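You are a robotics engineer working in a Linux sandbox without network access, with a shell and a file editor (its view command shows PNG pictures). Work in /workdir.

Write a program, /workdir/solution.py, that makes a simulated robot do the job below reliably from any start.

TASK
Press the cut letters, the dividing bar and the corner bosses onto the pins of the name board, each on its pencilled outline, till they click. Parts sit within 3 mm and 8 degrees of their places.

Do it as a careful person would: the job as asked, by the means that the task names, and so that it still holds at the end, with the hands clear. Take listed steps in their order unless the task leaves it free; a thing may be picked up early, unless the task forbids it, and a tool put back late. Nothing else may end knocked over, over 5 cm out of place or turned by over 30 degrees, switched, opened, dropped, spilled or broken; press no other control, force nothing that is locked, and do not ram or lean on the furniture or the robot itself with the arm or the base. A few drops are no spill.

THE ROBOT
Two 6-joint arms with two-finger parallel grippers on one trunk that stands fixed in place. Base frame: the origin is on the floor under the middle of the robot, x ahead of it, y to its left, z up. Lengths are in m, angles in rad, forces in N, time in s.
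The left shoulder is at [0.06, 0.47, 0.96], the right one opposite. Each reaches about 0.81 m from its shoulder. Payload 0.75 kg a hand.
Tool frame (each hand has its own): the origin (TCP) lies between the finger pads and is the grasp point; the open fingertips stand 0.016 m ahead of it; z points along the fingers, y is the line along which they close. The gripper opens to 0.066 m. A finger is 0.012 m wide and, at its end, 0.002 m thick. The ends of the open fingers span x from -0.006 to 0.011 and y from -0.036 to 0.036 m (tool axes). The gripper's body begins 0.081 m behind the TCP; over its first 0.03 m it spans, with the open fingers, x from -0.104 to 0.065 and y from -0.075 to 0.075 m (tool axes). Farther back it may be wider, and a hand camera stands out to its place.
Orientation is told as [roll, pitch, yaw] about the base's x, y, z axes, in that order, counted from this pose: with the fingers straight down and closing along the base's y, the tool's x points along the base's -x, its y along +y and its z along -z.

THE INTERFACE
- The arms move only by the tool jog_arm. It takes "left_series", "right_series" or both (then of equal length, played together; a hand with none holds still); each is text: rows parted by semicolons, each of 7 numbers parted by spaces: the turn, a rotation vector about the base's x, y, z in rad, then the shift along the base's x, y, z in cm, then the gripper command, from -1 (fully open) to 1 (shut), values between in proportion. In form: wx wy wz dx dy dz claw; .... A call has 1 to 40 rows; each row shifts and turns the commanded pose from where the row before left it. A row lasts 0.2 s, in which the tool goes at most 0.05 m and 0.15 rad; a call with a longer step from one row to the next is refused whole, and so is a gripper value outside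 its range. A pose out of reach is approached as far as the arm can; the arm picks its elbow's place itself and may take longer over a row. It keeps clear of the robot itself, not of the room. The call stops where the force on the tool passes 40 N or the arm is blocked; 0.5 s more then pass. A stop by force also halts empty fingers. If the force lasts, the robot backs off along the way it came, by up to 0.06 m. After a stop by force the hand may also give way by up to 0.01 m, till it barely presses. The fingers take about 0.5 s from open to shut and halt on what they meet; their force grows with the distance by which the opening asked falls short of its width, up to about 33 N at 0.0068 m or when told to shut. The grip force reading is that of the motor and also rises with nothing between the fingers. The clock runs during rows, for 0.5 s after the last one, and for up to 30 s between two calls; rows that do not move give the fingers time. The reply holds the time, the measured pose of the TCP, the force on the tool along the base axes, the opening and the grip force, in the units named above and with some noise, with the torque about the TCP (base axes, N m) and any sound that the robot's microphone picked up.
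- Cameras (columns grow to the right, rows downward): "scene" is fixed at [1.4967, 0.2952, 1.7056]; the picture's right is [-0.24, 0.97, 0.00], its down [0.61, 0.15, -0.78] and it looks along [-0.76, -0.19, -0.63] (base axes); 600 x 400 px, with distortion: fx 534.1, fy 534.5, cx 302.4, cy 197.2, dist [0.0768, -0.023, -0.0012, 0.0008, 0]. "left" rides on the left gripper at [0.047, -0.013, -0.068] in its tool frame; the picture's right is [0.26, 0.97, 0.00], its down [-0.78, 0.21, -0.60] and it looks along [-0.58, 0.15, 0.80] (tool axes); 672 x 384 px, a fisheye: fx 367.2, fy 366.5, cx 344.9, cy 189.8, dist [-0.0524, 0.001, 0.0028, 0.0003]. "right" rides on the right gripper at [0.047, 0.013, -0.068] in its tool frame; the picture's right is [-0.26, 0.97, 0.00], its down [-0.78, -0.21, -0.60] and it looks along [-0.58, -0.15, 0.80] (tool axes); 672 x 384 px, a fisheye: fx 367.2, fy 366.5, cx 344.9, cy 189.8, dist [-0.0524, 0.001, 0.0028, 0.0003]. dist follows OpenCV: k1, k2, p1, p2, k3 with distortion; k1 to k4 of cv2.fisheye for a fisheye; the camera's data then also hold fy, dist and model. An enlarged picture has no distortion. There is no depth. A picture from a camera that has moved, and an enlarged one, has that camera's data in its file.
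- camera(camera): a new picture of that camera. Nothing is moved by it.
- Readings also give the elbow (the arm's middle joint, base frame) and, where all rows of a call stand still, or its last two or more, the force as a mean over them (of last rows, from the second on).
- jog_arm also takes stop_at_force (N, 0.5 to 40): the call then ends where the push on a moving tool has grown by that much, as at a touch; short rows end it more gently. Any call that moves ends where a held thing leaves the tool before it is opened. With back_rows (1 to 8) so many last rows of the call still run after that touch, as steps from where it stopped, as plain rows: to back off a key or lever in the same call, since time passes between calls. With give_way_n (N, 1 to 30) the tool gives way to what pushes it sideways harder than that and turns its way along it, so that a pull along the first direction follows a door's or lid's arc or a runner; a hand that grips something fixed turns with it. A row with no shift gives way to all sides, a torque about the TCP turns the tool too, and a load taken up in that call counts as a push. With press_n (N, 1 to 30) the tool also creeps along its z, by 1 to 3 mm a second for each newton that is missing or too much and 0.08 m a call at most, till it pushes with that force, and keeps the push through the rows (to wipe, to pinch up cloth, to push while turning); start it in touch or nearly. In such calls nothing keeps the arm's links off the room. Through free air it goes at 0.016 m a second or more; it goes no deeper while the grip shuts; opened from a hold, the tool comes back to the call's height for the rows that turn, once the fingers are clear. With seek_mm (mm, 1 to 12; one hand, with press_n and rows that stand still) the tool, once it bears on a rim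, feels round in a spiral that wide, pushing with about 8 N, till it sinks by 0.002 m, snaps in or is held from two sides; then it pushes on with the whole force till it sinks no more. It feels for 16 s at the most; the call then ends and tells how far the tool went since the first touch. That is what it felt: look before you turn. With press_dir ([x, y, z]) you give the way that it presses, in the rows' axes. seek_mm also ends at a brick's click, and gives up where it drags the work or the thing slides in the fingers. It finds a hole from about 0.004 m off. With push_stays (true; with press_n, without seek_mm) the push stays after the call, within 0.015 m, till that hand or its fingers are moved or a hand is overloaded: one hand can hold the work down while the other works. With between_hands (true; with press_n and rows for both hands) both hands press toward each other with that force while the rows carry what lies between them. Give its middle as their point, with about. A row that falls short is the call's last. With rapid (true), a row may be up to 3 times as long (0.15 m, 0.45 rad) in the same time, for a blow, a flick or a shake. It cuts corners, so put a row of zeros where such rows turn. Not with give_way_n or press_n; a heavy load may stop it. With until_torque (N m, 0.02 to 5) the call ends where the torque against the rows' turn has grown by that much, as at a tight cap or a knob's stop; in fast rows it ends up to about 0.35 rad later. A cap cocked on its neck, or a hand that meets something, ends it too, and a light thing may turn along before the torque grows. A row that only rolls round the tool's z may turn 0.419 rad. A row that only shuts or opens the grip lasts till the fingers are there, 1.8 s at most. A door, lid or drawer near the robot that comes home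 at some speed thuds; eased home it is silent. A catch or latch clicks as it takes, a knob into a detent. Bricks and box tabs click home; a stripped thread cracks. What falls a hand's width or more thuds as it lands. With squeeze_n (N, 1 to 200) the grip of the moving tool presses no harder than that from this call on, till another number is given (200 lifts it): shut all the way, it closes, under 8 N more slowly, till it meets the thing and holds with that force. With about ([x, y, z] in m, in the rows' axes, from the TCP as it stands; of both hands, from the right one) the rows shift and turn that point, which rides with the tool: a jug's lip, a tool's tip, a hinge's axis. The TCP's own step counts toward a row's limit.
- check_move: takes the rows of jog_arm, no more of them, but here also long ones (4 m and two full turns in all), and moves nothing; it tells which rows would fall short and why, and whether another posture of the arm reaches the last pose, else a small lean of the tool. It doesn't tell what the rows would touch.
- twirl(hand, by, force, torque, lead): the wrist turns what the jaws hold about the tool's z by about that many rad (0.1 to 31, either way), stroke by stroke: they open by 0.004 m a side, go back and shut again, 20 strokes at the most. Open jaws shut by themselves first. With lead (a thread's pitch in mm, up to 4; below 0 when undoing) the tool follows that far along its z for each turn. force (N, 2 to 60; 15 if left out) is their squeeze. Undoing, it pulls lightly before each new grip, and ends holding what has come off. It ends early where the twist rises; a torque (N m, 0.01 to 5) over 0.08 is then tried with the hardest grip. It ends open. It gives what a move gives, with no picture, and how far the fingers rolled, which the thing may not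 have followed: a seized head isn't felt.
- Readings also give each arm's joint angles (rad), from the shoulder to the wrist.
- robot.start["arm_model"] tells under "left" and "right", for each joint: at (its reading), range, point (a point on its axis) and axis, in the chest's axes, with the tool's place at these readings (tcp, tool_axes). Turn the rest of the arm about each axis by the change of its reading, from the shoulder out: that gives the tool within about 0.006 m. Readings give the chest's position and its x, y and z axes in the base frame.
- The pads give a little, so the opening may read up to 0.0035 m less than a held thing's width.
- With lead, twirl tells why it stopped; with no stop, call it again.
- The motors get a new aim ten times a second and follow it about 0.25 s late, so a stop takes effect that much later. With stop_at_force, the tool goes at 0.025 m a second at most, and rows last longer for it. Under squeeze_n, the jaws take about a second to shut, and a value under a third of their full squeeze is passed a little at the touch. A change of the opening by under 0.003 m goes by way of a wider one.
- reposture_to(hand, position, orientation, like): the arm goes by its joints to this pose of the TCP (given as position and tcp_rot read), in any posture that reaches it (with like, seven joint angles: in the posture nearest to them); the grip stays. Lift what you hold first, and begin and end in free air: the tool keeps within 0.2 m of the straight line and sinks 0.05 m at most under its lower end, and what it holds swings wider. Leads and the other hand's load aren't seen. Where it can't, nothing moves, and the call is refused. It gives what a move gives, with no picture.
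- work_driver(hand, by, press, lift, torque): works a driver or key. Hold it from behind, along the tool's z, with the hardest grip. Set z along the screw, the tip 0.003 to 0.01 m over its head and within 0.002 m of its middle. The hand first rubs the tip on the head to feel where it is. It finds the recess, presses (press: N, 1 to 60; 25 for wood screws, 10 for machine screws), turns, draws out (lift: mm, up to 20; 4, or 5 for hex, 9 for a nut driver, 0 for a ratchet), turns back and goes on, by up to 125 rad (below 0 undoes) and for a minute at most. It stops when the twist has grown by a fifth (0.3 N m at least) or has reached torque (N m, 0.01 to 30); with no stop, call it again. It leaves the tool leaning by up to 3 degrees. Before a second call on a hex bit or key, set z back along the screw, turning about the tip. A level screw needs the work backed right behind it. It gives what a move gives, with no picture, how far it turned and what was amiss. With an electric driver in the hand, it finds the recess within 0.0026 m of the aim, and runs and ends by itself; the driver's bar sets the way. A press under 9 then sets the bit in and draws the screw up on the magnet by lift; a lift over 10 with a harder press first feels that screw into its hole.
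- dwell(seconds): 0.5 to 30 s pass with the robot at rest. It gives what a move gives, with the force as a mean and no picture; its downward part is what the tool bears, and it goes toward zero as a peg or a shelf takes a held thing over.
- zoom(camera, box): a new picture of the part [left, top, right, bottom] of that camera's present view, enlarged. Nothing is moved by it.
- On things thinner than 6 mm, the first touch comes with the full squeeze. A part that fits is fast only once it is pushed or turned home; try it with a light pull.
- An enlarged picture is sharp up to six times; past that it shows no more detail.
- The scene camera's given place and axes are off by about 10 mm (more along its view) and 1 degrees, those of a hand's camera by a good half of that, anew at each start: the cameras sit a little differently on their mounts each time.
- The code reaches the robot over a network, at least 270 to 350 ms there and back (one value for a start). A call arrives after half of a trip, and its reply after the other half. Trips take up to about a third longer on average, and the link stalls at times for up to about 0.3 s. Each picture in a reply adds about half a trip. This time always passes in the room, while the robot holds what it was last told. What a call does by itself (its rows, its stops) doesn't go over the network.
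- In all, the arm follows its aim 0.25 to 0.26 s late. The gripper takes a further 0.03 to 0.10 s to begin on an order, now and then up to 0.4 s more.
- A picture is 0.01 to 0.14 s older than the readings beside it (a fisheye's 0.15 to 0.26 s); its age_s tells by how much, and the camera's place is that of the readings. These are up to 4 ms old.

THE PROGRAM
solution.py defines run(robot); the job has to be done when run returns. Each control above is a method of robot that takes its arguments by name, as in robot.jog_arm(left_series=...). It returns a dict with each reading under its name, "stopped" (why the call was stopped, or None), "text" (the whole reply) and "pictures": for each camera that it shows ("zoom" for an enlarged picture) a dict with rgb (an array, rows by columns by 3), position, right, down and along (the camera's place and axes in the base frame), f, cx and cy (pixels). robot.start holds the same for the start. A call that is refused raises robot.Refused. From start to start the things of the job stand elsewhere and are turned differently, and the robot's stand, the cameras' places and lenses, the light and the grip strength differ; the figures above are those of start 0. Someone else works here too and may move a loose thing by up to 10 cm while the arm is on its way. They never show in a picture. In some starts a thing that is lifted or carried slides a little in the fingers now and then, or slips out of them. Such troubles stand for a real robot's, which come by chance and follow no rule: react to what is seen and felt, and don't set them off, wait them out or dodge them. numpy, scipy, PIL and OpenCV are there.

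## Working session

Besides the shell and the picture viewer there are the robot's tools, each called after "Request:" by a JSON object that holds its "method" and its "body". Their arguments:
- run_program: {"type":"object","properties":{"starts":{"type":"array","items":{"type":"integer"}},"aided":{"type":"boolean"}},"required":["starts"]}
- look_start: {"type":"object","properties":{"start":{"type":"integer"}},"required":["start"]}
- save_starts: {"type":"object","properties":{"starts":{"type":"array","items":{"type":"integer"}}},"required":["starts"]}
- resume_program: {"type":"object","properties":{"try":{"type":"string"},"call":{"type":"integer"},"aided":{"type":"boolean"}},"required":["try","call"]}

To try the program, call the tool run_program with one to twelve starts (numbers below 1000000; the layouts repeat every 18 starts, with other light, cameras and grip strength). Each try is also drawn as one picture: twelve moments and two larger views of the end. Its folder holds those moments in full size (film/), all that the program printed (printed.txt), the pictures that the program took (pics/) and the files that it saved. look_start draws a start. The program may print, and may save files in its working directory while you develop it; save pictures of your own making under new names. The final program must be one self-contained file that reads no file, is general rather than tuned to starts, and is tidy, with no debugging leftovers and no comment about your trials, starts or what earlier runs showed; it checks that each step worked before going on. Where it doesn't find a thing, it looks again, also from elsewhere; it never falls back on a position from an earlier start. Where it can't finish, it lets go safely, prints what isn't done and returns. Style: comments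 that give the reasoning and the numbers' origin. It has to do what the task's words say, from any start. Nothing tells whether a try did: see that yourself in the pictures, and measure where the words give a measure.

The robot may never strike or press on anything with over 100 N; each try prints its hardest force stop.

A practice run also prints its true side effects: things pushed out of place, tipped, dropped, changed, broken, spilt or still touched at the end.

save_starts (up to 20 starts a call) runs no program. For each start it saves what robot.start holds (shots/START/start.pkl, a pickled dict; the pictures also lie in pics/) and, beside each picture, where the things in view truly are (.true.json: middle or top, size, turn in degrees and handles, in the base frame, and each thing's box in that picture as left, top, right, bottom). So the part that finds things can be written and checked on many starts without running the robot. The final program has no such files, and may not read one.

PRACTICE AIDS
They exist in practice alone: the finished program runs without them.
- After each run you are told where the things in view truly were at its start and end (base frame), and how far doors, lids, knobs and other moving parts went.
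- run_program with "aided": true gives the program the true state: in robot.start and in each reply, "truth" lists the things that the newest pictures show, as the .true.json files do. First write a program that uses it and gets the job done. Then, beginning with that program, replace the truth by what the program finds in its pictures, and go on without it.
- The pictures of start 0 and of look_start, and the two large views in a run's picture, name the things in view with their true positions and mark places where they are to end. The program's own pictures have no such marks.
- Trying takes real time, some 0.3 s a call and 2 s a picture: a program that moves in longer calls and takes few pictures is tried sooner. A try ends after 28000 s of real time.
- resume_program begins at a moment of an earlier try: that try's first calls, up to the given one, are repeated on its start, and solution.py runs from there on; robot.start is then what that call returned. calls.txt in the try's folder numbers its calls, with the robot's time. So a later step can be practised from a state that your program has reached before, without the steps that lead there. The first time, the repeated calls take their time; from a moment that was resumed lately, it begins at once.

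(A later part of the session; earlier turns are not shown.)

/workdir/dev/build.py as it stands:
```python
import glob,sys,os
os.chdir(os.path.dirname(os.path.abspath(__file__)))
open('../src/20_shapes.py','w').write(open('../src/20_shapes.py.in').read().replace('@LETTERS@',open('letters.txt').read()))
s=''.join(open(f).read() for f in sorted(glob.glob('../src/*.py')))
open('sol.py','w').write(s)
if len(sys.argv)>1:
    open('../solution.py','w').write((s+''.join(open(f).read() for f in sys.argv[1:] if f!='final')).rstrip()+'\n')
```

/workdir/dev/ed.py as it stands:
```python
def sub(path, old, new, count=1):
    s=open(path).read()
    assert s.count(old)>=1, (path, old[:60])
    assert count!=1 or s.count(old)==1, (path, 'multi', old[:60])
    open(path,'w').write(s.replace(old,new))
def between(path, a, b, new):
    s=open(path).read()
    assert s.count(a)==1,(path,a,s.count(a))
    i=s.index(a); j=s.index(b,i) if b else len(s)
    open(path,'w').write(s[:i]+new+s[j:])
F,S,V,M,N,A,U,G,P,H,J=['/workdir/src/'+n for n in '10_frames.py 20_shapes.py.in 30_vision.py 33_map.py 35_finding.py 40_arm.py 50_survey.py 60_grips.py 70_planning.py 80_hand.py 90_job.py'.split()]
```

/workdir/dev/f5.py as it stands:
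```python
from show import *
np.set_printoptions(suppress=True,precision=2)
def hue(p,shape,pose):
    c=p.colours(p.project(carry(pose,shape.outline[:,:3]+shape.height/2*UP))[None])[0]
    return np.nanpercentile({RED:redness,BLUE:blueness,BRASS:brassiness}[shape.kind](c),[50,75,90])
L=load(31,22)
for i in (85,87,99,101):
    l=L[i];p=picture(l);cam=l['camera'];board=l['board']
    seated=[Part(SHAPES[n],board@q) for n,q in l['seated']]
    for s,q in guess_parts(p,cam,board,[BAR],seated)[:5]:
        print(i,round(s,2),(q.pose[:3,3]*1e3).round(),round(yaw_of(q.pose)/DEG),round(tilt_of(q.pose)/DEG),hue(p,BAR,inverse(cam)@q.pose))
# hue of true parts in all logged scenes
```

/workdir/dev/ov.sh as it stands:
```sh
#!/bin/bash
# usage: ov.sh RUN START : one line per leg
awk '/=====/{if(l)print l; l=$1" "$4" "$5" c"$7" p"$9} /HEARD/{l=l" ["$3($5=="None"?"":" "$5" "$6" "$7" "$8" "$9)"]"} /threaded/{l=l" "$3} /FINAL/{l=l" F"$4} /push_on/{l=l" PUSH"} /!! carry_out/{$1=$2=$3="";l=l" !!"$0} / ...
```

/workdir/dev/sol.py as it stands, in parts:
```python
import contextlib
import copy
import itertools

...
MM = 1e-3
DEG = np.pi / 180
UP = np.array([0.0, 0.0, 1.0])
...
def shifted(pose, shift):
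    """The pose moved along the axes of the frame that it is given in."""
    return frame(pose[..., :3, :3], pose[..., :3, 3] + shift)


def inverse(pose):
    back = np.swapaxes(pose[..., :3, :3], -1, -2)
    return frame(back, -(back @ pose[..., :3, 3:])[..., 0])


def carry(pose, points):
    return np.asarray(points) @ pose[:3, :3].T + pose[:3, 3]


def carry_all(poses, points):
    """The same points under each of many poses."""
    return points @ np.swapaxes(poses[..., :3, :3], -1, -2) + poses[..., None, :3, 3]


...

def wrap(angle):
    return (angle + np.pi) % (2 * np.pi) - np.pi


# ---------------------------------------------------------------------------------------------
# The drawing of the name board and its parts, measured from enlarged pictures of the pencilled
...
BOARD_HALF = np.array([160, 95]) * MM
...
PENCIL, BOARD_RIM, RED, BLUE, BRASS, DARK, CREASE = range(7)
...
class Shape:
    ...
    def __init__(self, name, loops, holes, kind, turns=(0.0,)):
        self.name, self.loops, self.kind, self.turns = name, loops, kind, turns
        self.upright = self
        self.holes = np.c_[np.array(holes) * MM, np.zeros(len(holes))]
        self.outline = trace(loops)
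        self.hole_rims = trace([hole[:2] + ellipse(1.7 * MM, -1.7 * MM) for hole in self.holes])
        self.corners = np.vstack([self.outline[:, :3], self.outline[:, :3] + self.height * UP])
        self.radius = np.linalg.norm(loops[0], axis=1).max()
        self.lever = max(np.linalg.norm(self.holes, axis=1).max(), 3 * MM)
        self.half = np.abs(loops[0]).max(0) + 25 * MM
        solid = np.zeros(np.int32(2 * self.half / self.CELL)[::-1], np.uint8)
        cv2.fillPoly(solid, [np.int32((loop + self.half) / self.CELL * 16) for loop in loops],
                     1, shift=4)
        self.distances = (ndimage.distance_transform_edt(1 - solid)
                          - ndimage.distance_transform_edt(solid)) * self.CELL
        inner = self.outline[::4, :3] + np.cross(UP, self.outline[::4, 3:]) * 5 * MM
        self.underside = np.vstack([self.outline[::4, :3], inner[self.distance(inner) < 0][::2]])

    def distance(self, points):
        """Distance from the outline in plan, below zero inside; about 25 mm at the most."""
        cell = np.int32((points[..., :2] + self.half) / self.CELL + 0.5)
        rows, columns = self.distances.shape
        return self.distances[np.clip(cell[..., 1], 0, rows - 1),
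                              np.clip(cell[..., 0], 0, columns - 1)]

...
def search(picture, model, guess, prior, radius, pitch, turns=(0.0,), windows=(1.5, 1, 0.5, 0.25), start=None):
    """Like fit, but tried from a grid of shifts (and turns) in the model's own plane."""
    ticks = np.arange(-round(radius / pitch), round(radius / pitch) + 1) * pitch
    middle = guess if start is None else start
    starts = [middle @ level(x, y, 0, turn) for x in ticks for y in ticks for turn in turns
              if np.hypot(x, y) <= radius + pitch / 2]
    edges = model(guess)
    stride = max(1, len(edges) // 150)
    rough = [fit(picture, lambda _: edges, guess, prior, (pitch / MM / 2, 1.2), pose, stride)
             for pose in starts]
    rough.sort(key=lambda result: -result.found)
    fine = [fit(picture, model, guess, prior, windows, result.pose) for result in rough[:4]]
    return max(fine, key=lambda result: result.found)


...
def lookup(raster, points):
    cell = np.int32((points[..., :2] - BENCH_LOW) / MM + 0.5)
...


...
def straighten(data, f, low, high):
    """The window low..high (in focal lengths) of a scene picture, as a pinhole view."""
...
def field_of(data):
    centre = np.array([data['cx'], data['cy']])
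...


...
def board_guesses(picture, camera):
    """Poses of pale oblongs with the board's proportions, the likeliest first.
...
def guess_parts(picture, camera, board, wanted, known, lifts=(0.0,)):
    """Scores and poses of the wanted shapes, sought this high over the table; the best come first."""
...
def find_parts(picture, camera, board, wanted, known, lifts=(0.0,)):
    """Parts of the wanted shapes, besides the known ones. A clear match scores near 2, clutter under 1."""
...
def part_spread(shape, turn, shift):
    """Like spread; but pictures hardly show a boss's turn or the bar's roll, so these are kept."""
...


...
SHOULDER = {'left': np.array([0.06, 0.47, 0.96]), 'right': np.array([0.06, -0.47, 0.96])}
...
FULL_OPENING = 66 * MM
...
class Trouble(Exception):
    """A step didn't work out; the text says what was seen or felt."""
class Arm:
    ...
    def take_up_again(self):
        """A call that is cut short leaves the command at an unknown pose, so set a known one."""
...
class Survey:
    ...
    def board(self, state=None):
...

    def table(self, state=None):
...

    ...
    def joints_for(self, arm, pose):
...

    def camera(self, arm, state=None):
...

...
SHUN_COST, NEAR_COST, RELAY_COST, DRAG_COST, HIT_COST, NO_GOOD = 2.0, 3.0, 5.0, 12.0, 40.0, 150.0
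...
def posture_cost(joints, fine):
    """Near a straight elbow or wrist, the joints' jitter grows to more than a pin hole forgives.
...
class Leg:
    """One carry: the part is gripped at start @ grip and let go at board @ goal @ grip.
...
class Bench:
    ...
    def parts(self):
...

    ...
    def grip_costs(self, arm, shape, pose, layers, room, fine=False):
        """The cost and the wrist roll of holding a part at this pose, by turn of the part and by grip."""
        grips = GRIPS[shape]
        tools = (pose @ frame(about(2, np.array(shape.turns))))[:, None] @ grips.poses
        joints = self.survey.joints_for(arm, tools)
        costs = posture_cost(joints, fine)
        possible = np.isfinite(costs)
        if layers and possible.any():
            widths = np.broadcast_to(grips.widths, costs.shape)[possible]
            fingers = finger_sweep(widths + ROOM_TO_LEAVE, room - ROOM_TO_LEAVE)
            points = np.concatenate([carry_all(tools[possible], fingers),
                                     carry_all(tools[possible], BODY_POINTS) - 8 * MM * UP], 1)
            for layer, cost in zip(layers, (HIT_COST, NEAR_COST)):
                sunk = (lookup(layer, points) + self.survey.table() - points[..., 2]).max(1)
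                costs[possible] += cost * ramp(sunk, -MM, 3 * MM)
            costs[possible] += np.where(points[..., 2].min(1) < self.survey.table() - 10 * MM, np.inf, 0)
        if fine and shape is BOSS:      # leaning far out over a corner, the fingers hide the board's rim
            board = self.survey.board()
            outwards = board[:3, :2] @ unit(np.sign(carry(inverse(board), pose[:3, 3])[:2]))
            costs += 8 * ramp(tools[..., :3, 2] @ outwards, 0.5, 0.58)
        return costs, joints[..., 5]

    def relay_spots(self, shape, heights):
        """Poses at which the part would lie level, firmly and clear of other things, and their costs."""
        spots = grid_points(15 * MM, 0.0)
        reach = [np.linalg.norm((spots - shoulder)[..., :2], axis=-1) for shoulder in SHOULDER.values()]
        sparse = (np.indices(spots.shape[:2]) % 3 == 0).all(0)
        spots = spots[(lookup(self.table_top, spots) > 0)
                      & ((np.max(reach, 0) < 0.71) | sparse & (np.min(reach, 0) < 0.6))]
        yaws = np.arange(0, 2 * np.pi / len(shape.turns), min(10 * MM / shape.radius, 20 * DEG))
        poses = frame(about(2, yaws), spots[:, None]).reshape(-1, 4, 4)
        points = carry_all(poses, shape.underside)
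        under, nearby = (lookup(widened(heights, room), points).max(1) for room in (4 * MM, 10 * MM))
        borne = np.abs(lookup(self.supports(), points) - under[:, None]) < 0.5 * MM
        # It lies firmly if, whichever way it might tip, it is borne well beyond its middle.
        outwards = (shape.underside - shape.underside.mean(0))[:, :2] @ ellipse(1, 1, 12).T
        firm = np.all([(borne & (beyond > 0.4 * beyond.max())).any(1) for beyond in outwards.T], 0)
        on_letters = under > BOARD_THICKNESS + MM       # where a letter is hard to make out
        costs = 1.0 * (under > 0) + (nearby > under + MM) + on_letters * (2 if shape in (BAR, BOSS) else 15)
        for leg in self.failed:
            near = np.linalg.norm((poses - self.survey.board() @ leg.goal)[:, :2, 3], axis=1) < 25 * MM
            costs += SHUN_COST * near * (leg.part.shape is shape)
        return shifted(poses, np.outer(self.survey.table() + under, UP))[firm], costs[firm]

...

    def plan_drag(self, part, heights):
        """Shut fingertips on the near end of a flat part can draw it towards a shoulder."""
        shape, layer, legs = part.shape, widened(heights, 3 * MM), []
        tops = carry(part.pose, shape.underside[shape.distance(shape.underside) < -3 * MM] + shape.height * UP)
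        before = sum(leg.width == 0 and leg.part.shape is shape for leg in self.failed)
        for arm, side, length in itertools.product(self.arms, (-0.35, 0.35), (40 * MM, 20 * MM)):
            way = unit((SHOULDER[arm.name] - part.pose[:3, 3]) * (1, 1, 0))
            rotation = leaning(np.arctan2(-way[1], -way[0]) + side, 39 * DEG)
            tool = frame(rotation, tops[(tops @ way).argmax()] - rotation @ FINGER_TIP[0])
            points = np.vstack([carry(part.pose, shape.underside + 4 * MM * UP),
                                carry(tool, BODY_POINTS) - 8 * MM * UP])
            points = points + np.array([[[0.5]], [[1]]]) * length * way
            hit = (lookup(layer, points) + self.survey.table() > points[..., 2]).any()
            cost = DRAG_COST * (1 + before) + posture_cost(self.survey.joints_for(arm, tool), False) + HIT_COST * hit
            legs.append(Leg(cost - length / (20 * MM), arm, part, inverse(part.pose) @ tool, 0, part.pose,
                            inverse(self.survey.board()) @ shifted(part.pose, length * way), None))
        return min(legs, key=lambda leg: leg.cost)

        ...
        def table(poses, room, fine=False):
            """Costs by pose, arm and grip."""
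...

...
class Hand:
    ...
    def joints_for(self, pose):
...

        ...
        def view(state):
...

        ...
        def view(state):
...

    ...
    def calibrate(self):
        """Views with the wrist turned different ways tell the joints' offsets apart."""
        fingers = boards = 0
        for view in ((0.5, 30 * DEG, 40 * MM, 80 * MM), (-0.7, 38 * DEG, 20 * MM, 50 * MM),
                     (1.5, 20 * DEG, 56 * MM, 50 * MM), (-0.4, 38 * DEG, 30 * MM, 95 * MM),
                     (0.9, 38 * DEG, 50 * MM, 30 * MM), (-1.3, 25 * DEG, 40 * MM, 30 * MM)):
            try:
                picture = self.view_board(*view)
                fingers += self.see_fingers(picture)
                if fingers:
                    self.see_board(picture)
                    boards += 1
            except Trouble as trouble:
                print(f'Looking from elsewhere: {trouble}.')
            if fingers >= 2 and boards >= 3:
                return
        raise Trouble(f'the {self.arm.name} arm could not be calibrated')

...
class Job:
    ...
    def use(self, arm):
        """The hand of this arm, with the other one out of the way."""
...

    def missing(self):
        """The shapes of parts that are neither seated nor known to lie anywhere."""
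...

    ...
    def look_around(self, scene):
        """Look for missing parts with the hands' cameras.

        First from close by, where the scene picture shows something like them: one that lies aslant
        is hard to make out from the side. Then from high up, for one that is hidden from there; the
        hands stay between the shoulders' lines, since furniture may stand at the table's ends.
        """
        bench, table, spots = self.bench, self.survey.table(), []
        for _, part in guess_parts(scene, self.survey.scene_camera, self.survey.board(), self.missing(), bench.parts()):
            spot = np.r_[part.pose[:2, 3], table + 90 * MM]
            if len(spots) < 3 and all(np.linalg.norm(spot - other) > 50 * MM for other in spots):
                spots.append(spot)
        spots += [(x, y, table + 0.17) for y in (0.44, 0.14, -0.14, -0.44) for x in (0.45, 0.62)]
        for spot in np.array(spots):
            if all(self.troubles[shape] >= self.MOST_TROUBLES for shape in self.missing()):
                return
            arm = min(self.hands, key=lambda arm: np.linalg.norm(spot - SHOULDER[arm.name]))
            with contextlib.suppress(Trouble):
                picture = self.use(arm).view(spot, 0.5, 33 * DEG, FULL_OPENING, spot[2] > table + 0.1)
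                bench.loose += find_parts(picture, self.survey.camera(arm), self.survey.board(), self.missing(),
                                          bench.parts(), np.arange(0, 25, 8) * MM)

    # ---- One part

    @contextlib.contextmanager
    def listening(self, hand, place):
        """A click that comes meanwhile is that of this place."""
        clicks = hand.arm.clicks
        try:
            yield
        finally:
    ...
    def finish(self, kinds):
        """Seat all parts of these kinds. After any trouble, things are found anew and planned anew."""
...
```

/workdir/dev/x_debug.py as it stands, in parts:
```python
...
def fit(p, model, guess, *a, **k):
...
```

```bash
cd /workdir/dev; for s in 46 18 21; do grep TRUTH ../runs/032_start$s/trace.txt; bash ov.sh 32 $s; done; cp -r ../src src_032; cat ../src/40_arm.py
```

```text
  274  TRUTH [([564, -101, 748], 59.0, 0), ([400, -17, 749], -75.0, 137), ([385, 511, 748], -74.0, 0), ([455, 467, 748], -114.0, 0)]
274 left boss c0.1 p11 True [snap] F0.30
391 left boss c0.1 p9 True [snap] F0.28
470 left boss c0.2 p12
475 right boss c0.2 p12 True [snap] F0.12
571 left upturned ccost pplace
628 left boss c0.4 p10
635 left toppled ccost pplace
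689 left boss c0.4 p10
692 left toppled ccost pplace
731 left boss c0.4 p10 True [snap] F0.13
  268  TRUTH [([499, -156, 748], 83.0, 0), ([564, -337, 748], -151.0, 0), ([648, 400, 748], -154.0, 0), ([665, 170, 748], -1.0, 0)]
268 left boss c2.8 p11 True [snap] F0.06
382 right boss c0.2 p12 True [snap] [pop] F0.42 PUSH [snap] F0.19
485 left boss c0.4 p9 [snap] True F0.15
583 right boss c2.6 p10 True [snap] [pop] [snap] F0.23
  272  TRUTH [([346, -65, 749], 123.0, 86), ([541, -262, 749], -30.0, 90), ([408, 415, 748], 115.0, 0), ([495, 383, 748], -149.0, 0)]
272 left boss c0.1 p11 True [snap] F0.32
380 left boss c0.1 p9 True [snap] F0.22
444 right boss c0.2 p12
457 right boss c0.2 p12
463 right toppled ccost pplace
510 right boss c0.2 p12 True [snap] F0.11
590 right toppled ccost pplace
651 right boss c1.2 p10
654 right toppled ccost pplace
690 right boss c1.2 p10 True [snap] F0.10
# ---------------------------------------------------------------------------------------------
# The arms. Lengths and ranges are those of robot.start["arm_model"]. The six joints are waist,
# shoulder, elbow, forearm roll, wrist pitch and wrist roll.
# ---------------------------------------------------------------------------------------------

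SENSE = {'left': -1.0, 'right': 1.0}
SHOULDER = {'left': np.array([0.06, 0.47, 0.96]), 'right': np.array([0.06, -0.47, 0.96])}
UPPER_ARM, UPPER_BEND = np.hypot(0.3, 0.05955), np.arctan2(0.05955, 0.3)
FOREARM, HAND = 0.3, 0.1997
LOWEST = np.array([-3.05, -1.81, 0.4, -3.05, -1.83, -3.05])     # the elbow stays short of straight
HIGHEST = np.array([3.05, 1.22, 3.1, 3.05, 2.19, 3.05])
WRIST_REACH = 0.575     # from the shoulder, with the elbow still 25 degrees from straight
FULL_OPENING = 66 * MM
BEAM_FRONT, BEAM_TOP = 0.195, 0.845     # the robot's own cross-beam, with 12 mm to spare

# Corners of the hand in the tool frame: fingertips, body, and the bracket that stands out behind.
HAND_CORNERS = np.array([(x, side * y, z) for side in (-1, 1) for x, y, z in (
    (-6, 36, 16), (8, 36, 16), (65, 75, -81), (-35, 75, -81), (-104, 40, -102))]) * MM


def forward(name, joints):
    """The tool's pose at these joint angles."""
    waist, shoulder, elbow, roll, pitch, twist = np.moveaxis(joints, -1, 0)
    sense = SENSE[name]
    plane = about(2, sense * waist)
    forearm = plane @ about(1, shoulder + elbow)
    tool = forearm @ about(2, sense * roll) @ about(1, pitch) @ about(2, sense * twist)
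    return frame(tool, SHOULDER[name] + (plane @ about(1, shoulder + UPPER_BEND))[..., 2]
                 * UPPER_ARM + forearm[..., 2] * FOREARM + tool[..., 2] * HAND)


def backward(name, pose):
    """Joint angles for a pose of the tool. Out of reach, the elbow comes out below its range."""
    sense = SENSE[name]
    x, y, z = np.moveaxis(pose[..., :3, 3] - pose[..., :3, 2] * HAND - SHOULDER[name], -1, 0)
    bend = np.arccos(np.clip((x * x + y * y + z * z - UPPER_ARM ** 2 - FOREARM ** 2)
                             / (2 * UPPER_ARM * FOREARM), -1, 1))
    upper = np.arctan2(np.hypot(x, y), z) - np.arctan2(FOREARM * np.sin(bend),
                                                       UPPER_ARM + FOREARM * np.cos(bend))
    bearing = np.arctan2(y, x)
    wrist = about(1, -upper - bend) @ about(2, -bearing) @ pose[..., :3, :3]
    return np.stack([sense * bearing, upper - UPPER_BEND, bend + UPPER_BEND,
                     sense * np.arctan2(wrist[..., 1, 2], wrist[..., 0, 2]),
                     np.arccos(np.clip(wrist[..., 2, 2], -1, 1)),
                     sense * np.arctan2(wrist[..., 2, 1], -wrist[..., 2, 0])], -1)


def leaning(heading, lean):
    """Fingers down and leaning towards the heading, with the camera on the upper side.

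    The camera is mounted 35 degrees off the fingers, so at that lean it looks straight down.
    """
    return about(2, heading) @ about(1, np.pi - np.asarray(lean)) @ about(2, np.pi)


def swing(name, start, end, middle, hub):
    """Tool poses that keep a part level, and its middle (tool frame) over the table, in case it slips.

    The hand turns about the upright only, and never through pointing straight out, where the wrist
    roll ends. Pointing back it reaches less far, so there the straight way bends towards the hub, a
    spot on the table close to the arm. Only if that isn't enough is the hand set more upright.
    """
    ends = shifted(np.array([start, end]) @ frame(position=middle), -SHOULDER[name])
    bearings = np.arctan2(ends[:, 1, 3], ends[:, 0, 3])
    sideways = (np.arctan2(ends[:, 0, 1], -ends[:, 1, 1]) - bearings) % (2 * np.pi)
    rest = turn_of(start[:3, :3].T @ about(2, -np.diff(sideways + bearings)[0]) @ end[:3, :3])
    shares = np.linspace(0, 1, 150)
    line = np.linspace(*ends[:, :3, 3], len(shares))
    spots = line + shares[:, None, None] * (hub - SHOULDER[name] - line) * (1, 1, 0)
    headings = np.arctan2(spots[..., 1], spots[..., 0]) + np.interp(shares, (0, 1), sideways)
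    rotation = about(2, headings - headings[0, 0]) @ start[:3, :3] @ turned(np.outer(shares, rest))
    wrist = (spots - rotation @ (middle + HAND * UP)) * (1, 1, 0)
    radius = np.linalg.norm(wrist, axis=-1)
    excess = np.maximum(radius - radius[0, [0, -1]].max(initial=WRIST_REACH), 0)
    best = excess.argmin(0), np.arange(len(shares))
    upright = turned(np.cross(unit(wrist[best]), UP) * excess[best][:, None] / (0.9 * HAND))
    poses = frame(upright @ rotation[best], SHOULDER[name] + spots[best]) @ frame(position=-middle)
    # A row is 20 mm long or turns by 0.08 rad.
    steps = inverse(poses[:-1]) @ poses[1:]
    rows = np.cumsum(np.maximum(np.linalg.norm(steps[:, :3, 3], axis=1) / 0.02,
                                np.linalg.norm(turn_of(steps[:, :3, :3]), axis=1) / 0.08))
    return poses[np.unique(np.r_[0, np.flatnonzero(np.diff(np.floor(rows))) + 1, len(rows)])]


def parking(name, eye):
    """Folded up beside the shoulder, and turned inwards if it would hide the bench from this eye."""
    joints = np.array([(waist, -0.55, 2.0, 0, 1.6, 0) for waist in (0, 0.5, 1.0, 1.3, 1.6)])
    rays = carry_all(forward(name, joints), HAND_CORNERS) - eye
    behind = eye + rays * (BEAM_TOP - 0.1 - eye[2]) / np.minimum(rays[..., 2:], -MM)
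    hidden = (behind[..., 0] > BEAM_FRONT + 0.13) & (np.abs(behind[..., 1]) < 0.75)
    return joints[hidden.sum(1).argmin()]


class Trouble(Exception):
    """A step didn't work out; the text says what was seen or felt."""


class Arm:
    """One arm, moved by its joints so that each joint's friction can be made up for.

    A joint stays put until the command leads it by enough. SLACK is half the width of that dead
    band; `sag`, its middle, is learnt from where the joints come to rest.
    """
    SLACK = np.array([2, 20, 5, 3, 4, 3]) * 1e-3
    CLOSE = np.array([1.2, 2, 3, 6, 5, 8]) * 1e-3       # each moves the tool by about 1 mm or less
    STIFFNESS = np.array([80, 230, 200, 12, 60, 5.0])   # N m / rad, from each joint's give under load

    def __init__(self, robot, name):
        self.robot, self.name = robot, name
        self.claw, self.clicks, self.pops = -1.0, 0, []
        self.parked = parking(name, np.array(robot.start['pictures']['scene']['position']))
        self.read(robot.start)
        self.command, self.aim = self.told, self.joints
        self.sag = np.array([0, 0.024, 0, 0, 0, 0])
        self.mount = inverse(self.told) @ camera_pose(robot.start['pictures'][name])

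    def read(self, reply):
        self.reply = reply
        self.opening = reply[self.name + '_grip_width']
        self.force = np.array(reply[self.name + '_force'])
        self.joints = np.delete(reply[self.name + '_joint angles'], 2)
        roll, pitch, yaw = reply[self.name + '_tcp_rot']
        self.refine(frame(about(2, yaw) @ about(1, pitch) @ about(0, roll) @ about(1, np.pi),
                          reply[self.name + '_position']))
        self.listen(reply)

    def listen(self, reply):
        """A part snaps as it catches on its pins, and pops if it is prised loose again."""
        heard = str(reply.get('heard'))
        self.clicks += heard.count('snap') + heard.count('click') - heard.count('pop')
        self.pops += [self.told[:3, 3]] * heard.count('pop')

    def refine(self, told):
        """The joint angles come in steps of 0.1 degree, the tool's pose to 1 mrad and 0.1 mm."""
        pose, noise = forward(self.name, self.joints), np.repeat([1e-3, 0.1 * MM], 3)
        slope = np.array([change_between(pose, near) / 1e-5 / noise
                          for near in forward(self.name, self.joints + 1e-5 * np.eye(6))])
        self.told = told
        self.joints = self.joints + np.linalg.solve(slope @ slope.T + np.eye(6) / 1.5e-3 ** 2,
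                                                    slope @ (change_between(pose, told) / noise))

    def play(self, aims):
        """Send the arm through these commanded joint angles, a row or more for each."""
        rows, command, before = [], self.command, self.aim
        for aim in np.clip(aims, LOWEST, HIGHEST):
            step = change_between(command, forward(self.name, aim))
            pieces = int(max(np.linalg.norm(step[:3]) / 0.14, np.linalg.norm(step[3:]) / 0.045)) + 1
            for piece in range(1, pieces + 1):
                joints = before + (aim - before) * piece / pieces
                pose = forward(self.name, joints)
                numbers = np.r_[turn_of(pose[:3, :3] @ command[:3, :3].T),
                                (pose[:3, 3] - command[:3, 3]) * 100, self.claw]
                rows.append((' '.join(f'{n:.6f}' for n in numbers), pose, joints))
                command = pose
            before = aim
        for first in range(0, len(rows), 40):
            batch = rows[first:first + 40]
            series = {self.name + '_series': '; '.join(row[0] for row in batch)}
            self.read(self.robot.jog_arm(**series))
            _, self.command, self.aim = batch[-1]
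            why = self.reply['stopped'] or any('out of reach' in key for key in self.reply) and 'it fell short'
            if why:
                self.take_up_again()
                raise Trouble(f'the {self.name} arm stopped: {why}')

    def take_up_again(self):
        """A call that is cut short leaves the command at an unknown pose, so set a known one."""
        for lift in (0, 0.03, 0.1):     # higher up, if the robot finds itself in the way
            self.aim = self.joints - self.sag - (0, lift, 0, 0, 0, 0)
            self.command = forward(self.name, self.aim)
            angles = Rotation.from_matrix(self.command[:3, :3] @ about(1, np.pi)).as_euler('xyz')
            with contextlib.suppress(self.robot.Refused):
                return self.read(self.robot.reposture_to(
                    hand=self.name, position=self.command[:3, 3].tolist(), orientation=angles.tolist(),
                    like=np.insert(self.aim, 2, 0).tolist()))
        self.command, self.aim = self.told, self.joints

    def follow(self, path):
        """Go through these joint angles, each joint led by its slack in the way that it turns."""
        start, path = self.joints, np.array(path)
        way = np.diff(np.vstack([start, path]), axis=0)
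        turning = np.abs(path - start).max(0) > 0.5 * self.CLOSE
        lead = np.sign(way) * self.SLACK - self.sag
        aims = np.where(turning, np.vstack([start + lead[0], path + lead]), self.aim)
        self.play(np.vstack([aims, aims[-1:]]))

        lag = (self.joints - self.aim) - (self.sag - np.sign(way[-1]) * self.SLACK)
        self.sag = self.sag + 0.8 * lag * turning

    def glide(self, joints, pace=15 * MM):
        """Go straight to nearby joint angles; `pace` is the length of a row."""
        step = change_between(forward(self.name, self.joints), forward(self.name, joints))
        count = int(max(np.linalg.norm(step[3:]), np.linalg.norm(step[:3]) * HAND) / pace) + 1
        self.follow(np.linspace(self.joints, joints, count + 1)[1:])

    def settle(self, joints, tries=4):
        """Glide there again and again, till the joints read right."""
        for _ in range(tries):
            off = np.abs(joints - self.joints) > self.CLOSE
            if not off.any():
                return
            self.glide(np.where(off, joints, self.joints))

    def route(self, joints):
        count = int((np.abs(joints - self.joints) / [0.07, 0.07, 0.09, 0.14, 0.14, 0.14]).max()) + 2
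        return np.linspace(self.joints, joints, count)

    def travel(self, joints, floor):
        """Go there by the joints, with the shoulder raised wherever the hand is under the floor."""
        path = self.route(joints)
        for _ in range(3):
            corners = carry_all(forward(self.name, path), HAND_CORNERS)
            radius = np.linalg.norm((corners - SHOULDER[self.name])[..., :2], axis=-1)
            path[:, 1] -= (np.maximum(floor - corners[..., 2], 0) / (radius + 0.05)).max(1)
        self.follow(np.vstack([path[:1], path, path[-1:], joints]))

    def set_opening(self, opening):
        """The fingers go to this opening with the next move."""
        self.claw = float(np.clip(1 - 2 * opening / FULL_OPENING, -1, 1))

    def open_to(self, opening):
        self.set_opening(opening)
        self.play([self.aim])
```

```bash
cd /workdir/dev; python3 build.py final; cat lint.py; python3 lint.py | cut -c1-175; python3 -m pyflakes ../solution.py 2>&1 | head; wc ../solution.py; head -c 900 letters.txt
```

```text
import ast,builtins,sys,re
src=open('sol.py').read();t=ast.parse(src)
defined=set(dir(builtins));used=[];attrs=set();defs=set()
for n in ast.walk(t):
    if isinstance(n,(ast.FunctionDef,ast.ClassDef)):defined.add(n.name);defs.add(n.name)
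    elif isinstance(n,ast.Name):
        (defined.add(n.id) if isinstance(n.ctx,ast.Store) else used.append(n.id))
        if isinstance(n.ctx,ast.Store) and n.id.isupper():defs.add(n.id)
    elif isinstance(n,ast.arg):defined.add(n.arg)
    elif isinstance(n,ast.alias):defined.add(n.asname or n.name)
    elif isinstance(n,ast.ExceptHandler) and n.name:defined.add(n.name)
    elif isinstance(n,ast.Attribute):attrs.add(n.attr)
print('undefined',set(used)-defined);print('unused',defs-set(used)-attrs-{'run','__init__'})
print('lines',src.count('\n'),'long',[i+1 for i,l in enumerate(src.split('\n')) if len(l)>110])
undefined set()
unused {'wrap'}
lines 2366 long [609, 961, 1124, 1368, 1528, 1538, 1556, 1560, 1561, 1629, 1630, 1704, 1850, 1974, 1977, 2109, 2113, 2186, 2197, 2355]
python3.13: No module named pyflakes
  2366  15294 124983 ../solution.py
LETTERS = {
    'aa': dict(
        holes=[(-25.5, -0.4), (25.7, 8.8)],
        loops=[
            '-294,76 -298,58 -300,35 -298,-7 -289,-47 -273,-79 -254,-102 -216,-132 -179,-150 '
            '-133,-164 -98,-172 -8,-180 76,-180 130,-175 177,-167 195,-162 217,-153 239,-142 '
            '254,-133 275,-111 284,-95 288,-84 291,-60 289,-36 284,-25 271,-5 269,1 271,6 283,19 '
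            '290,29 297,46 301,69 301,88 298,99 286,127 272,146 247,163 220,174 196,179 178,180 '
            '142,180 124,178 90,170 74,163 59,153 46,140 40,131 34,114 32,97 32,79 35,67 46,46 '
            '54,37 50,30 26,29 -23,30 -26,35 -22,64 -24,94 -29,112 -39,134 -55,152 -75,165 '
            '-97,175 -120,180 -150,180 -180,178 -197,173 -229,158 -253,140 -269,123 -284,98',
            '-180,-31 -176,-28 -135,-30 -99,-25 -82,-19 -66,-11 -42,6 -36,4 -34,-2 -34,-38 '
            '-32,-43 -27,-46 -10,-48 123,-47 177
```

```bash
cd /workdir; awk 'length>110{print FILENAME":"FNR": "$0}' src/[13-9]*.py src/20_shapes.py.in
```

```text
src/30_vision.py:173: def search(picture, model, guess, prior, radius, pitch, turns=(0.0,), windows=(1.5, 1, 0.5, 0.25), start=None):
src/35_finding.py:270:     return part_spread(shape, [tilt, tilt, turn], [8 * MM, 8 * MM, 0.5 * MM if shape.kind == BRASS else height])
src/40_arm.py:161:             why = self.reply['stopped'] or any('out of reach' in key for key in self.reply) and 'it fell short'
src/60_grips.py:83:                           for length in (0, 5, 10, 16, 24) for u in np.linspace(0, 1, 4) for v in (0, 0.5, 1)])
src/70_planning.py:150:         tops = carry(part.pose, shape.underside[shape.distance(shape.underside) < -3 * MM] + shape.height * UP)
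src/70_planning.py:160:             cost = DRAG_COST * (1 + before) + posture_cost(self.survey.joints_for(arm, tool), False) + HIT_COST * hit
src/70_planning.py:178:             return np.array([[self.grip_costs(arm, shape, pose, layers, room, fine)[0].min(0) for arm in self.arms]
src/70_planning.py:182:         middles = carry(part.pose, shape.underside[shape.distance(shape.underside) < -3 * MM] + shape.height * UP)
src/70_planning.py:183:         taking += HIT_COST * any(other.pose[2, 3] > part.pose[2, 3] + 4 * MM and (       # it lies under another one
src/70_planning.py:251:             blocked = any(lookup(others, carry(shifted(board, share * shift), rim)).any() for share in (0.5, 1))
src/70_planning.py:252:             if least > 0 and not blocked and abs(np.cross(handle - board[:3, 3], shift)[2]) < 60 * MM * 33 * MM:
src/80_hand.py:68:         """The board's pose by this picture. A right fit finds over half of the edges, a wrong one a quarter."""
src/80_hand.py:214:         spot = np.clip(carry(inverse(board), SHOULDER[self.arm.name])[:2], depth - BOARD_HALF, BOARD_HALF - depth)
src/80_hand.py:338:         weights = 1 / np.r_[np.full(2, min(DEG, 0.8 * MM / lever)), 0.2 * MM / lever, np.array([0.2, 0.2, 0.3]) * MM]
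src/80_hand.py:341:             step = np.linalg.solve(weighted.T @ weighted + np.eye(6) / 0.01 ** 2, weighted.T @ (wanted * weights))
src/90_job.py:38:             guesses = board_guesses(straighten(plain, plain['f'], *field_of(plain))[0], self.survey.scene_camera)[:2]
src/90_job.py:42:                 reach = np.min([np.linalg.norm(spots - shoulder, axis=1) for shoulder in SHOULDER.values()], 0)
src/90_job.py:115:         for _, part in guess_parts(scene, self.survey.scene_camera, self.survey.board(), self.missing(), bench.parts()):
src/90_job.py:126:                 bench.loose += find_parts(picture, self.survey.camera(arm), self.survey.board(), self.missing(),
src/90_job.py:284:         for kinds in ({RED}, {RED, BLUE}, {RED, BLUE, BRASS}):      # letters, bar, bosses, as the task names them
```

```bash
cd /workdir/dev; cat > /tmp/e1.py <<'EOF'
import sys; sys.path.insert(0,'/workdir/dev')
from ed import *
sub(F, "import contextlib\nimport copy\n", '''"""Press the cut letters, the dividing bar and the corner bosses onto the pins of the name board.

The holes forgive about 0.7 mm, while the arms are read several millimetres and degrees wrong. So:
1. The scene camera finds the board and the parts by their outlines, and each arm is calibrated by
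   looking at its own fingers and at the board.
2. Each part is found again from close by and pinched. Where one grip can't serve both ends of its
   way, it is laid down in between and taken up anew.
3. Over its place, the part and the pencilled outlines are measured in one picture. It is lowered in
   small steps till the pins are in its holes, and pressed till it clicks.
4. The hand lets go and looks whether the part lies flat on its outline.
Whenever a step fails, say because a part has slipped or been moved, all is found and planned anew.
Lengths are in m and angles in rad, unless a comment says otherwise.
"""
import contextlib
import copy
''')
sub(F, '''

def wrap(angle):
    return (angle + np.pi) % (2 * np.pi) - np.pi
''', '')
sub(V, "turns=(0.0,), windows=(1.5, 1, 0.5, 0.25), start=None):", "turns=(0.0,), start=None):")
sub(V, "fit(picture, model, guess, prior, windows, result.pose) for result in rough[:4]]", "fit(picture, model, guess, prior, (1.5, 1, 0.5, 0.25), result.pose) for result in rough[:4]]")
sub(N, '''    return part_spread(shape, [tilt, tilt, turn], [8 * MM, 8 * MM, 0.5 * MM if shape.kind == BRASS else height])
''', '''    height = 0.5 * MM if shape.kind == BRASS else height
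    return part_spread(shape, [tilt, tilt, turn], [8 * MM, 8 * MM, height])
''')
sub(A, '''            why = self.reply['stopped'] or any('out of reach' in key for key in self.reply) and 'it fell short'
            if why:
                self.take_up_again()
                raise Trouble(f'the {self.name} arm stopped: {why}')
''', '''            if self.reply['stopped'] or any('out of reach' in key for key in self.reply):
                why = self.reply['stopped'] or 'it fell short'
                self.take_up_again()
                raise Trouble(f'the {self.name} arm stopped: {why}')
''')
sub(G, '''                          for length in (0, 5, 10, 16, 24) for u in np.linspace(0, 1, 4) for v in (0, 0.5, 1)])''',
'''                          for length in (0, 5, 10, 16, 24)
                          for u in np.linspace(0, 1, 4) for v in (0, 0.5, 1)])''')
sub(S, '''        self.underside = np.vstack([self.outline[::4, :3], inner[self.distance(inner) < 0][::2]])
''', '''        self.underside = np.vstack([self.outline[::4, :3], inner[self.distance(inner) < 0][::2]])
        self.top_spots = self.underside[self.distance(self.underside) < -3 * MM] + self.height * UP
''')
sub(P, "        tops = carry(part.pose, shape.underside[shape.distance(shape.underside) < -3 * MM] + shape.height * UP)\n", "        tops = carry(part.pose, shape.top_spots)\n")
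sub(P, '''            cost = DRAG_COST * (1 + before) + posture_cost(self.survey.joints_for(arm, tool), False) + HIT_COST * hit
            legs.append(Leg(cost - length / (20 * MM), arm, part, inverse(part.pose) @ tool, 0, part.pose,
''', '''            cost = (DRAG_COST * (1 + before) + HIT_COST * hit - length / (20 * MM)
                    + posture_cost(self.survey.joints_for(arm, tool), False))
            legs.append(Leg(cost, arm, part, inverse(part.pose) @ tool, 0, part.pose,
''')
sub(P, '''            return np.array([[self.grip_costs(arm, shape, pose, layers, room, fine)[0].min(0) for arm in self.arms]
                             for pose in poses], np.float32)
''', '''            return np.array([[self.grip_costs(arm, shape, pose, layers, room, fine)[0].min(0)
                              for arm in self.arms] for pose in poses], np.float32)
''')
between(P, "        middles = carry(part.pose", "        for leg in self.failed:\n            if leg.part.shape is shape:", '''        taking += HIT_COST * self.lies_under_another(part)
''')
sub(P, '''    def plan_drag(self''', '''    def lies_under_another(self, part):
        tops = carry(part.pose, part.shape.top_spots)
        return any((other.shape.distance(carry(inverse(other.pose), tops)) < 0).any()
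                   for other in self.loose if other.pose[2, 3] > part.pose[2, 3] + 4 * MM)

    def plan_drag(self''')
sub(P, '''            blocked = any(lookup(others, carry(shifted(board, share * shift), rim)).any() for share in (0.5, 1))
            if least > 0 and not blocked and abs(np.cross(handle - board[:3, 3], shift)[2]) < 60 * MM * 33 * MM:
''', '''            blocked = lookup(others, carry_all(shifted(board, np.outer((0.5, 1), shift)), rim)).any()
            turning = abs(np.cross(handle - board[:3, 3], shift)[2]) > 60 * MM * 33 * MM
            if least > 0 and not blocked and not turning:
''')
sub(H, '''"""The board's pose by this picture. A right fit finds over half of the edges, a wrong one a quarter."""''',
 '''"""The board's pose by this picture. A right fit finds over half its edges, a wrong one a quarter."""''')
sub(H, '''        board = self.survey.board()
        spot = np.clip(carry(inverse(board), SHOULDER[self.arm.name])[:2], depth - BOARD_HALF, BOARD_HALF - depth)
''', '''        board, half = self.survey.board(), BOARD_HALF - depth
        spot = np.clip(carry(inverse(board), SHOULDER[self.arm.name])[:2], -half, half)
''')
sub(H, '''        weights = 1 / np.r_[np.full(2, min(DEG, 0.8 * MM / lever)), 0.2 * MM / lever, np.array([0.2, 0.2, 0.3]) * MM]
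''', '''        tilt = min(DEG, 0.8 * MM / lever)
        weights = 1 / np.array([tilt, tilt, 0.2 * MM / lever, 0.2 * MM, 0.2 * MM, 0.3 * MM])
''')
sub(H, '''            step = np.linalg.solve(weighted.T @ weighted + np.eye(6) / 0.01 ** 2, weighted.T @ (wanted * weights))
''', '''            step = np.linalg.solve(weighted.T @ weighted + np.eye(6) / 0.01 ** 2,
                                   weighted.T @ (wanted * weights))
''')
sub(J, '''            guesses = board_guesses(straighten(plain, plain['f'], *field_of(plain))[0], self.survey.scene_camera)[:2]
''', '''            overview, _ = straighten(plain, plain['f'], *field_of(plain))
            guesses = board_guesses(overview, self.survey.scene_camera)[:2]
''')
sub(J, '''                reach = np.min([np.linalg.norm(spots - shoulder, axis=1) for shoulder in SHOULDER.values()], 0)
''', '''                reach = np.linalg.norm(spots[:, None] - list(SHOULDER.values()), axis=2).min(1)
''')
between(J, "        bench, table, spots = self.bench", "    # ---- One part", '''        bench, survey, spots = self.bench, self.survey, []
        for _, part in guess_parts(scene, survey.scene_camera, survey.board(), self.missing(), bench.parts()):
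            spot = np.r_[part.pose[:2, 3], survey.table() + 90 * MM]
            if len(spots) < 3 and all(np.linalg.norm(spot - other) > 50 * MM for other, _ in spots):
                spots.append((spot, False))
        spots += [(np.array([x, y, survey.table() + 0.17]), True)
                  for y in (0.44, 0.14, -0.14, -0.44) for x in (0.45, 0.62)]
        for spot, wide in spots:
            if all(self.troubles[shape] >= self.MOST_TROUBLES for shape in self.missing()):
                return
            arm = min(self.hands, key=lambda arm: np.linalg.norm(spot - SHOULDER[arm.name]))
            with contextlib.suppress(Trouble):
                picture = self.use(arm).view(spot, 0.5, 33 * DEG, FULL_OPENING, wide)
                bench.loose += find_parts(picture, survey.camera(arm), survey.board(), self.missing(),
                                          bench.parts(), np.arange(0, 25, 8) * MM)

''')
sub(J, '''        for kinds in ({RED}, {RED, BLUE}, {RED, BLUE, BRASS}):      # letters, bar, bosses, as the task names them
            job.finish(kinds)
    except (Trouble, robot.Refused) as trouble:
''', '''        for kinds in ({RED}, {RED, BLUE}, {RED, BLUE, BRASS}):      # letters, bar, bosses: the task's order
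            job.finish(kinds)
    except Exception as trouble:        # whatever it is, the hands must still let go and get clear
''')
sub(J, '''        except Trouble as trouble:
            print(f'Trying again: {trouble}.')''', '''        except (Trouble, self.robot.Refused) as trouble:
            print(f'Trying again: {trouble}.')''')
EOF
python3 /tmp/e1.py; grep -n "search(" ../src/*.py | cut -c1-150; python3 build.py x_debug.py; python3 lint.py; python3 f5.py; head -20 p6.py
```

```text
../src/30_vision.py:173:def search(picture, model, guess, prior, radius, pitch, turns=(0.0,), start=None):
../src/35_finding.py:252:    upright = search(picture, BOSS.model, guess, prior, 18 * MM, 6 * MM)
../src/35_finding.py:253:    toppled = search(picture, TOPPLED.model, guess, part_spread(TOPPLED, np.pi, shift), 0, 4 * MM,
../src/35_finding.py:255:    upturned = search(picture, UPTURNED.model, guess, part_spread(UPTURNED, 20 * DEG, shift), 6 * MM, 3 * MM,
../src/80_hand.py:58:        result = max((search(picture, model, guess, prior, 9 * MM, 3 * MM, start=guess @ level(0, 0, z))
../src/80_hand.py:77:            wider = search(picture, model, guess, prior, 32 * MM, 7 * MM, (-4 * DEG, 0, 4 * DEG))
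../src/80_hand.py:104:        result = search(picture, shape.model, guess, prior, 18 * MM, 6 * MM, turns)
../src/80_hand.py:106:            higher = search(picture, shape.model, guess, wide, 24 * MM, 6 * MM, turns,
../src/80_hand.py:137:            wider = search(picture, shape.model, guess, part_spread(shape, 8 * DEG, 5 * MM), 8 * MM, 4 * MM)
undefined set()
unused set()
lines 2387 long []
85 1.88 [541.  76. 751.] 89 0 [0.18 0.22 0.23]
87 1.87 [541.  76. 752.] 89 0 [0.18 0.22 0.23]
99 1.87 [541.  76. 751.] 89 0 [0.17 0.21 0.23]
101 1.84 [541.  76. 751.] 89 0 [0.18 0.21 0.23]
import pickle,sys,time
from sol import *
np.set_printoptions(suppress=True,linewidth=200,precision=2)
class A:
    def __init__(s,n):s.name=n

for n in eval(sys.argv[1]):
    B,F,H,_,top=pickle.load(open('maps/map%d.pkl'%n,'rb'));t0=time.time()
    sv=Survey(None);sv.state[sv.BOARD]=*B[:3,3],yaw_of(B);b=Bench(sv,[A('left'),A('right')])
    b.loose=[Part(SHAPES[k],p) for k,p in F];b.clutter=np.float32(H);b.table_top=np.float32(top);o='';slid=np.zeros(3)
    depth=ndimage.distance_transform_edt(top)-ndimage.distance_transform_edt(1-b.table_top)
    for kind in (RED,BLUE,BRASS):
        for it in range(30):
            parts=[p for p in b.loose if p.shape.kind==kind]
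            if not parts:break
            leg=b.next_leg(parts);sh=leg.part.shape
            if leg.cost>NO_GOOD:o+=' FAIL:'+sh.name;b.loose.remove(leg.part);continue
            a,z=leg.start@leg.grip,sv.board()@leg.goal@leg.grip;a[2,3]=z[2,3]=.786
            path=swing(leg.arm.name,a,z,inverse(leg.grip)[:3,3],b.hub(leg.arm));assert np.allclose(path[0],a) and np.allclose(path[-1],z,atol=1e-6)
            q=sv.joints_for(leg.arm,path);d=lookup(depth,(path@inverse(leg.grip))[:,:3,3])
```

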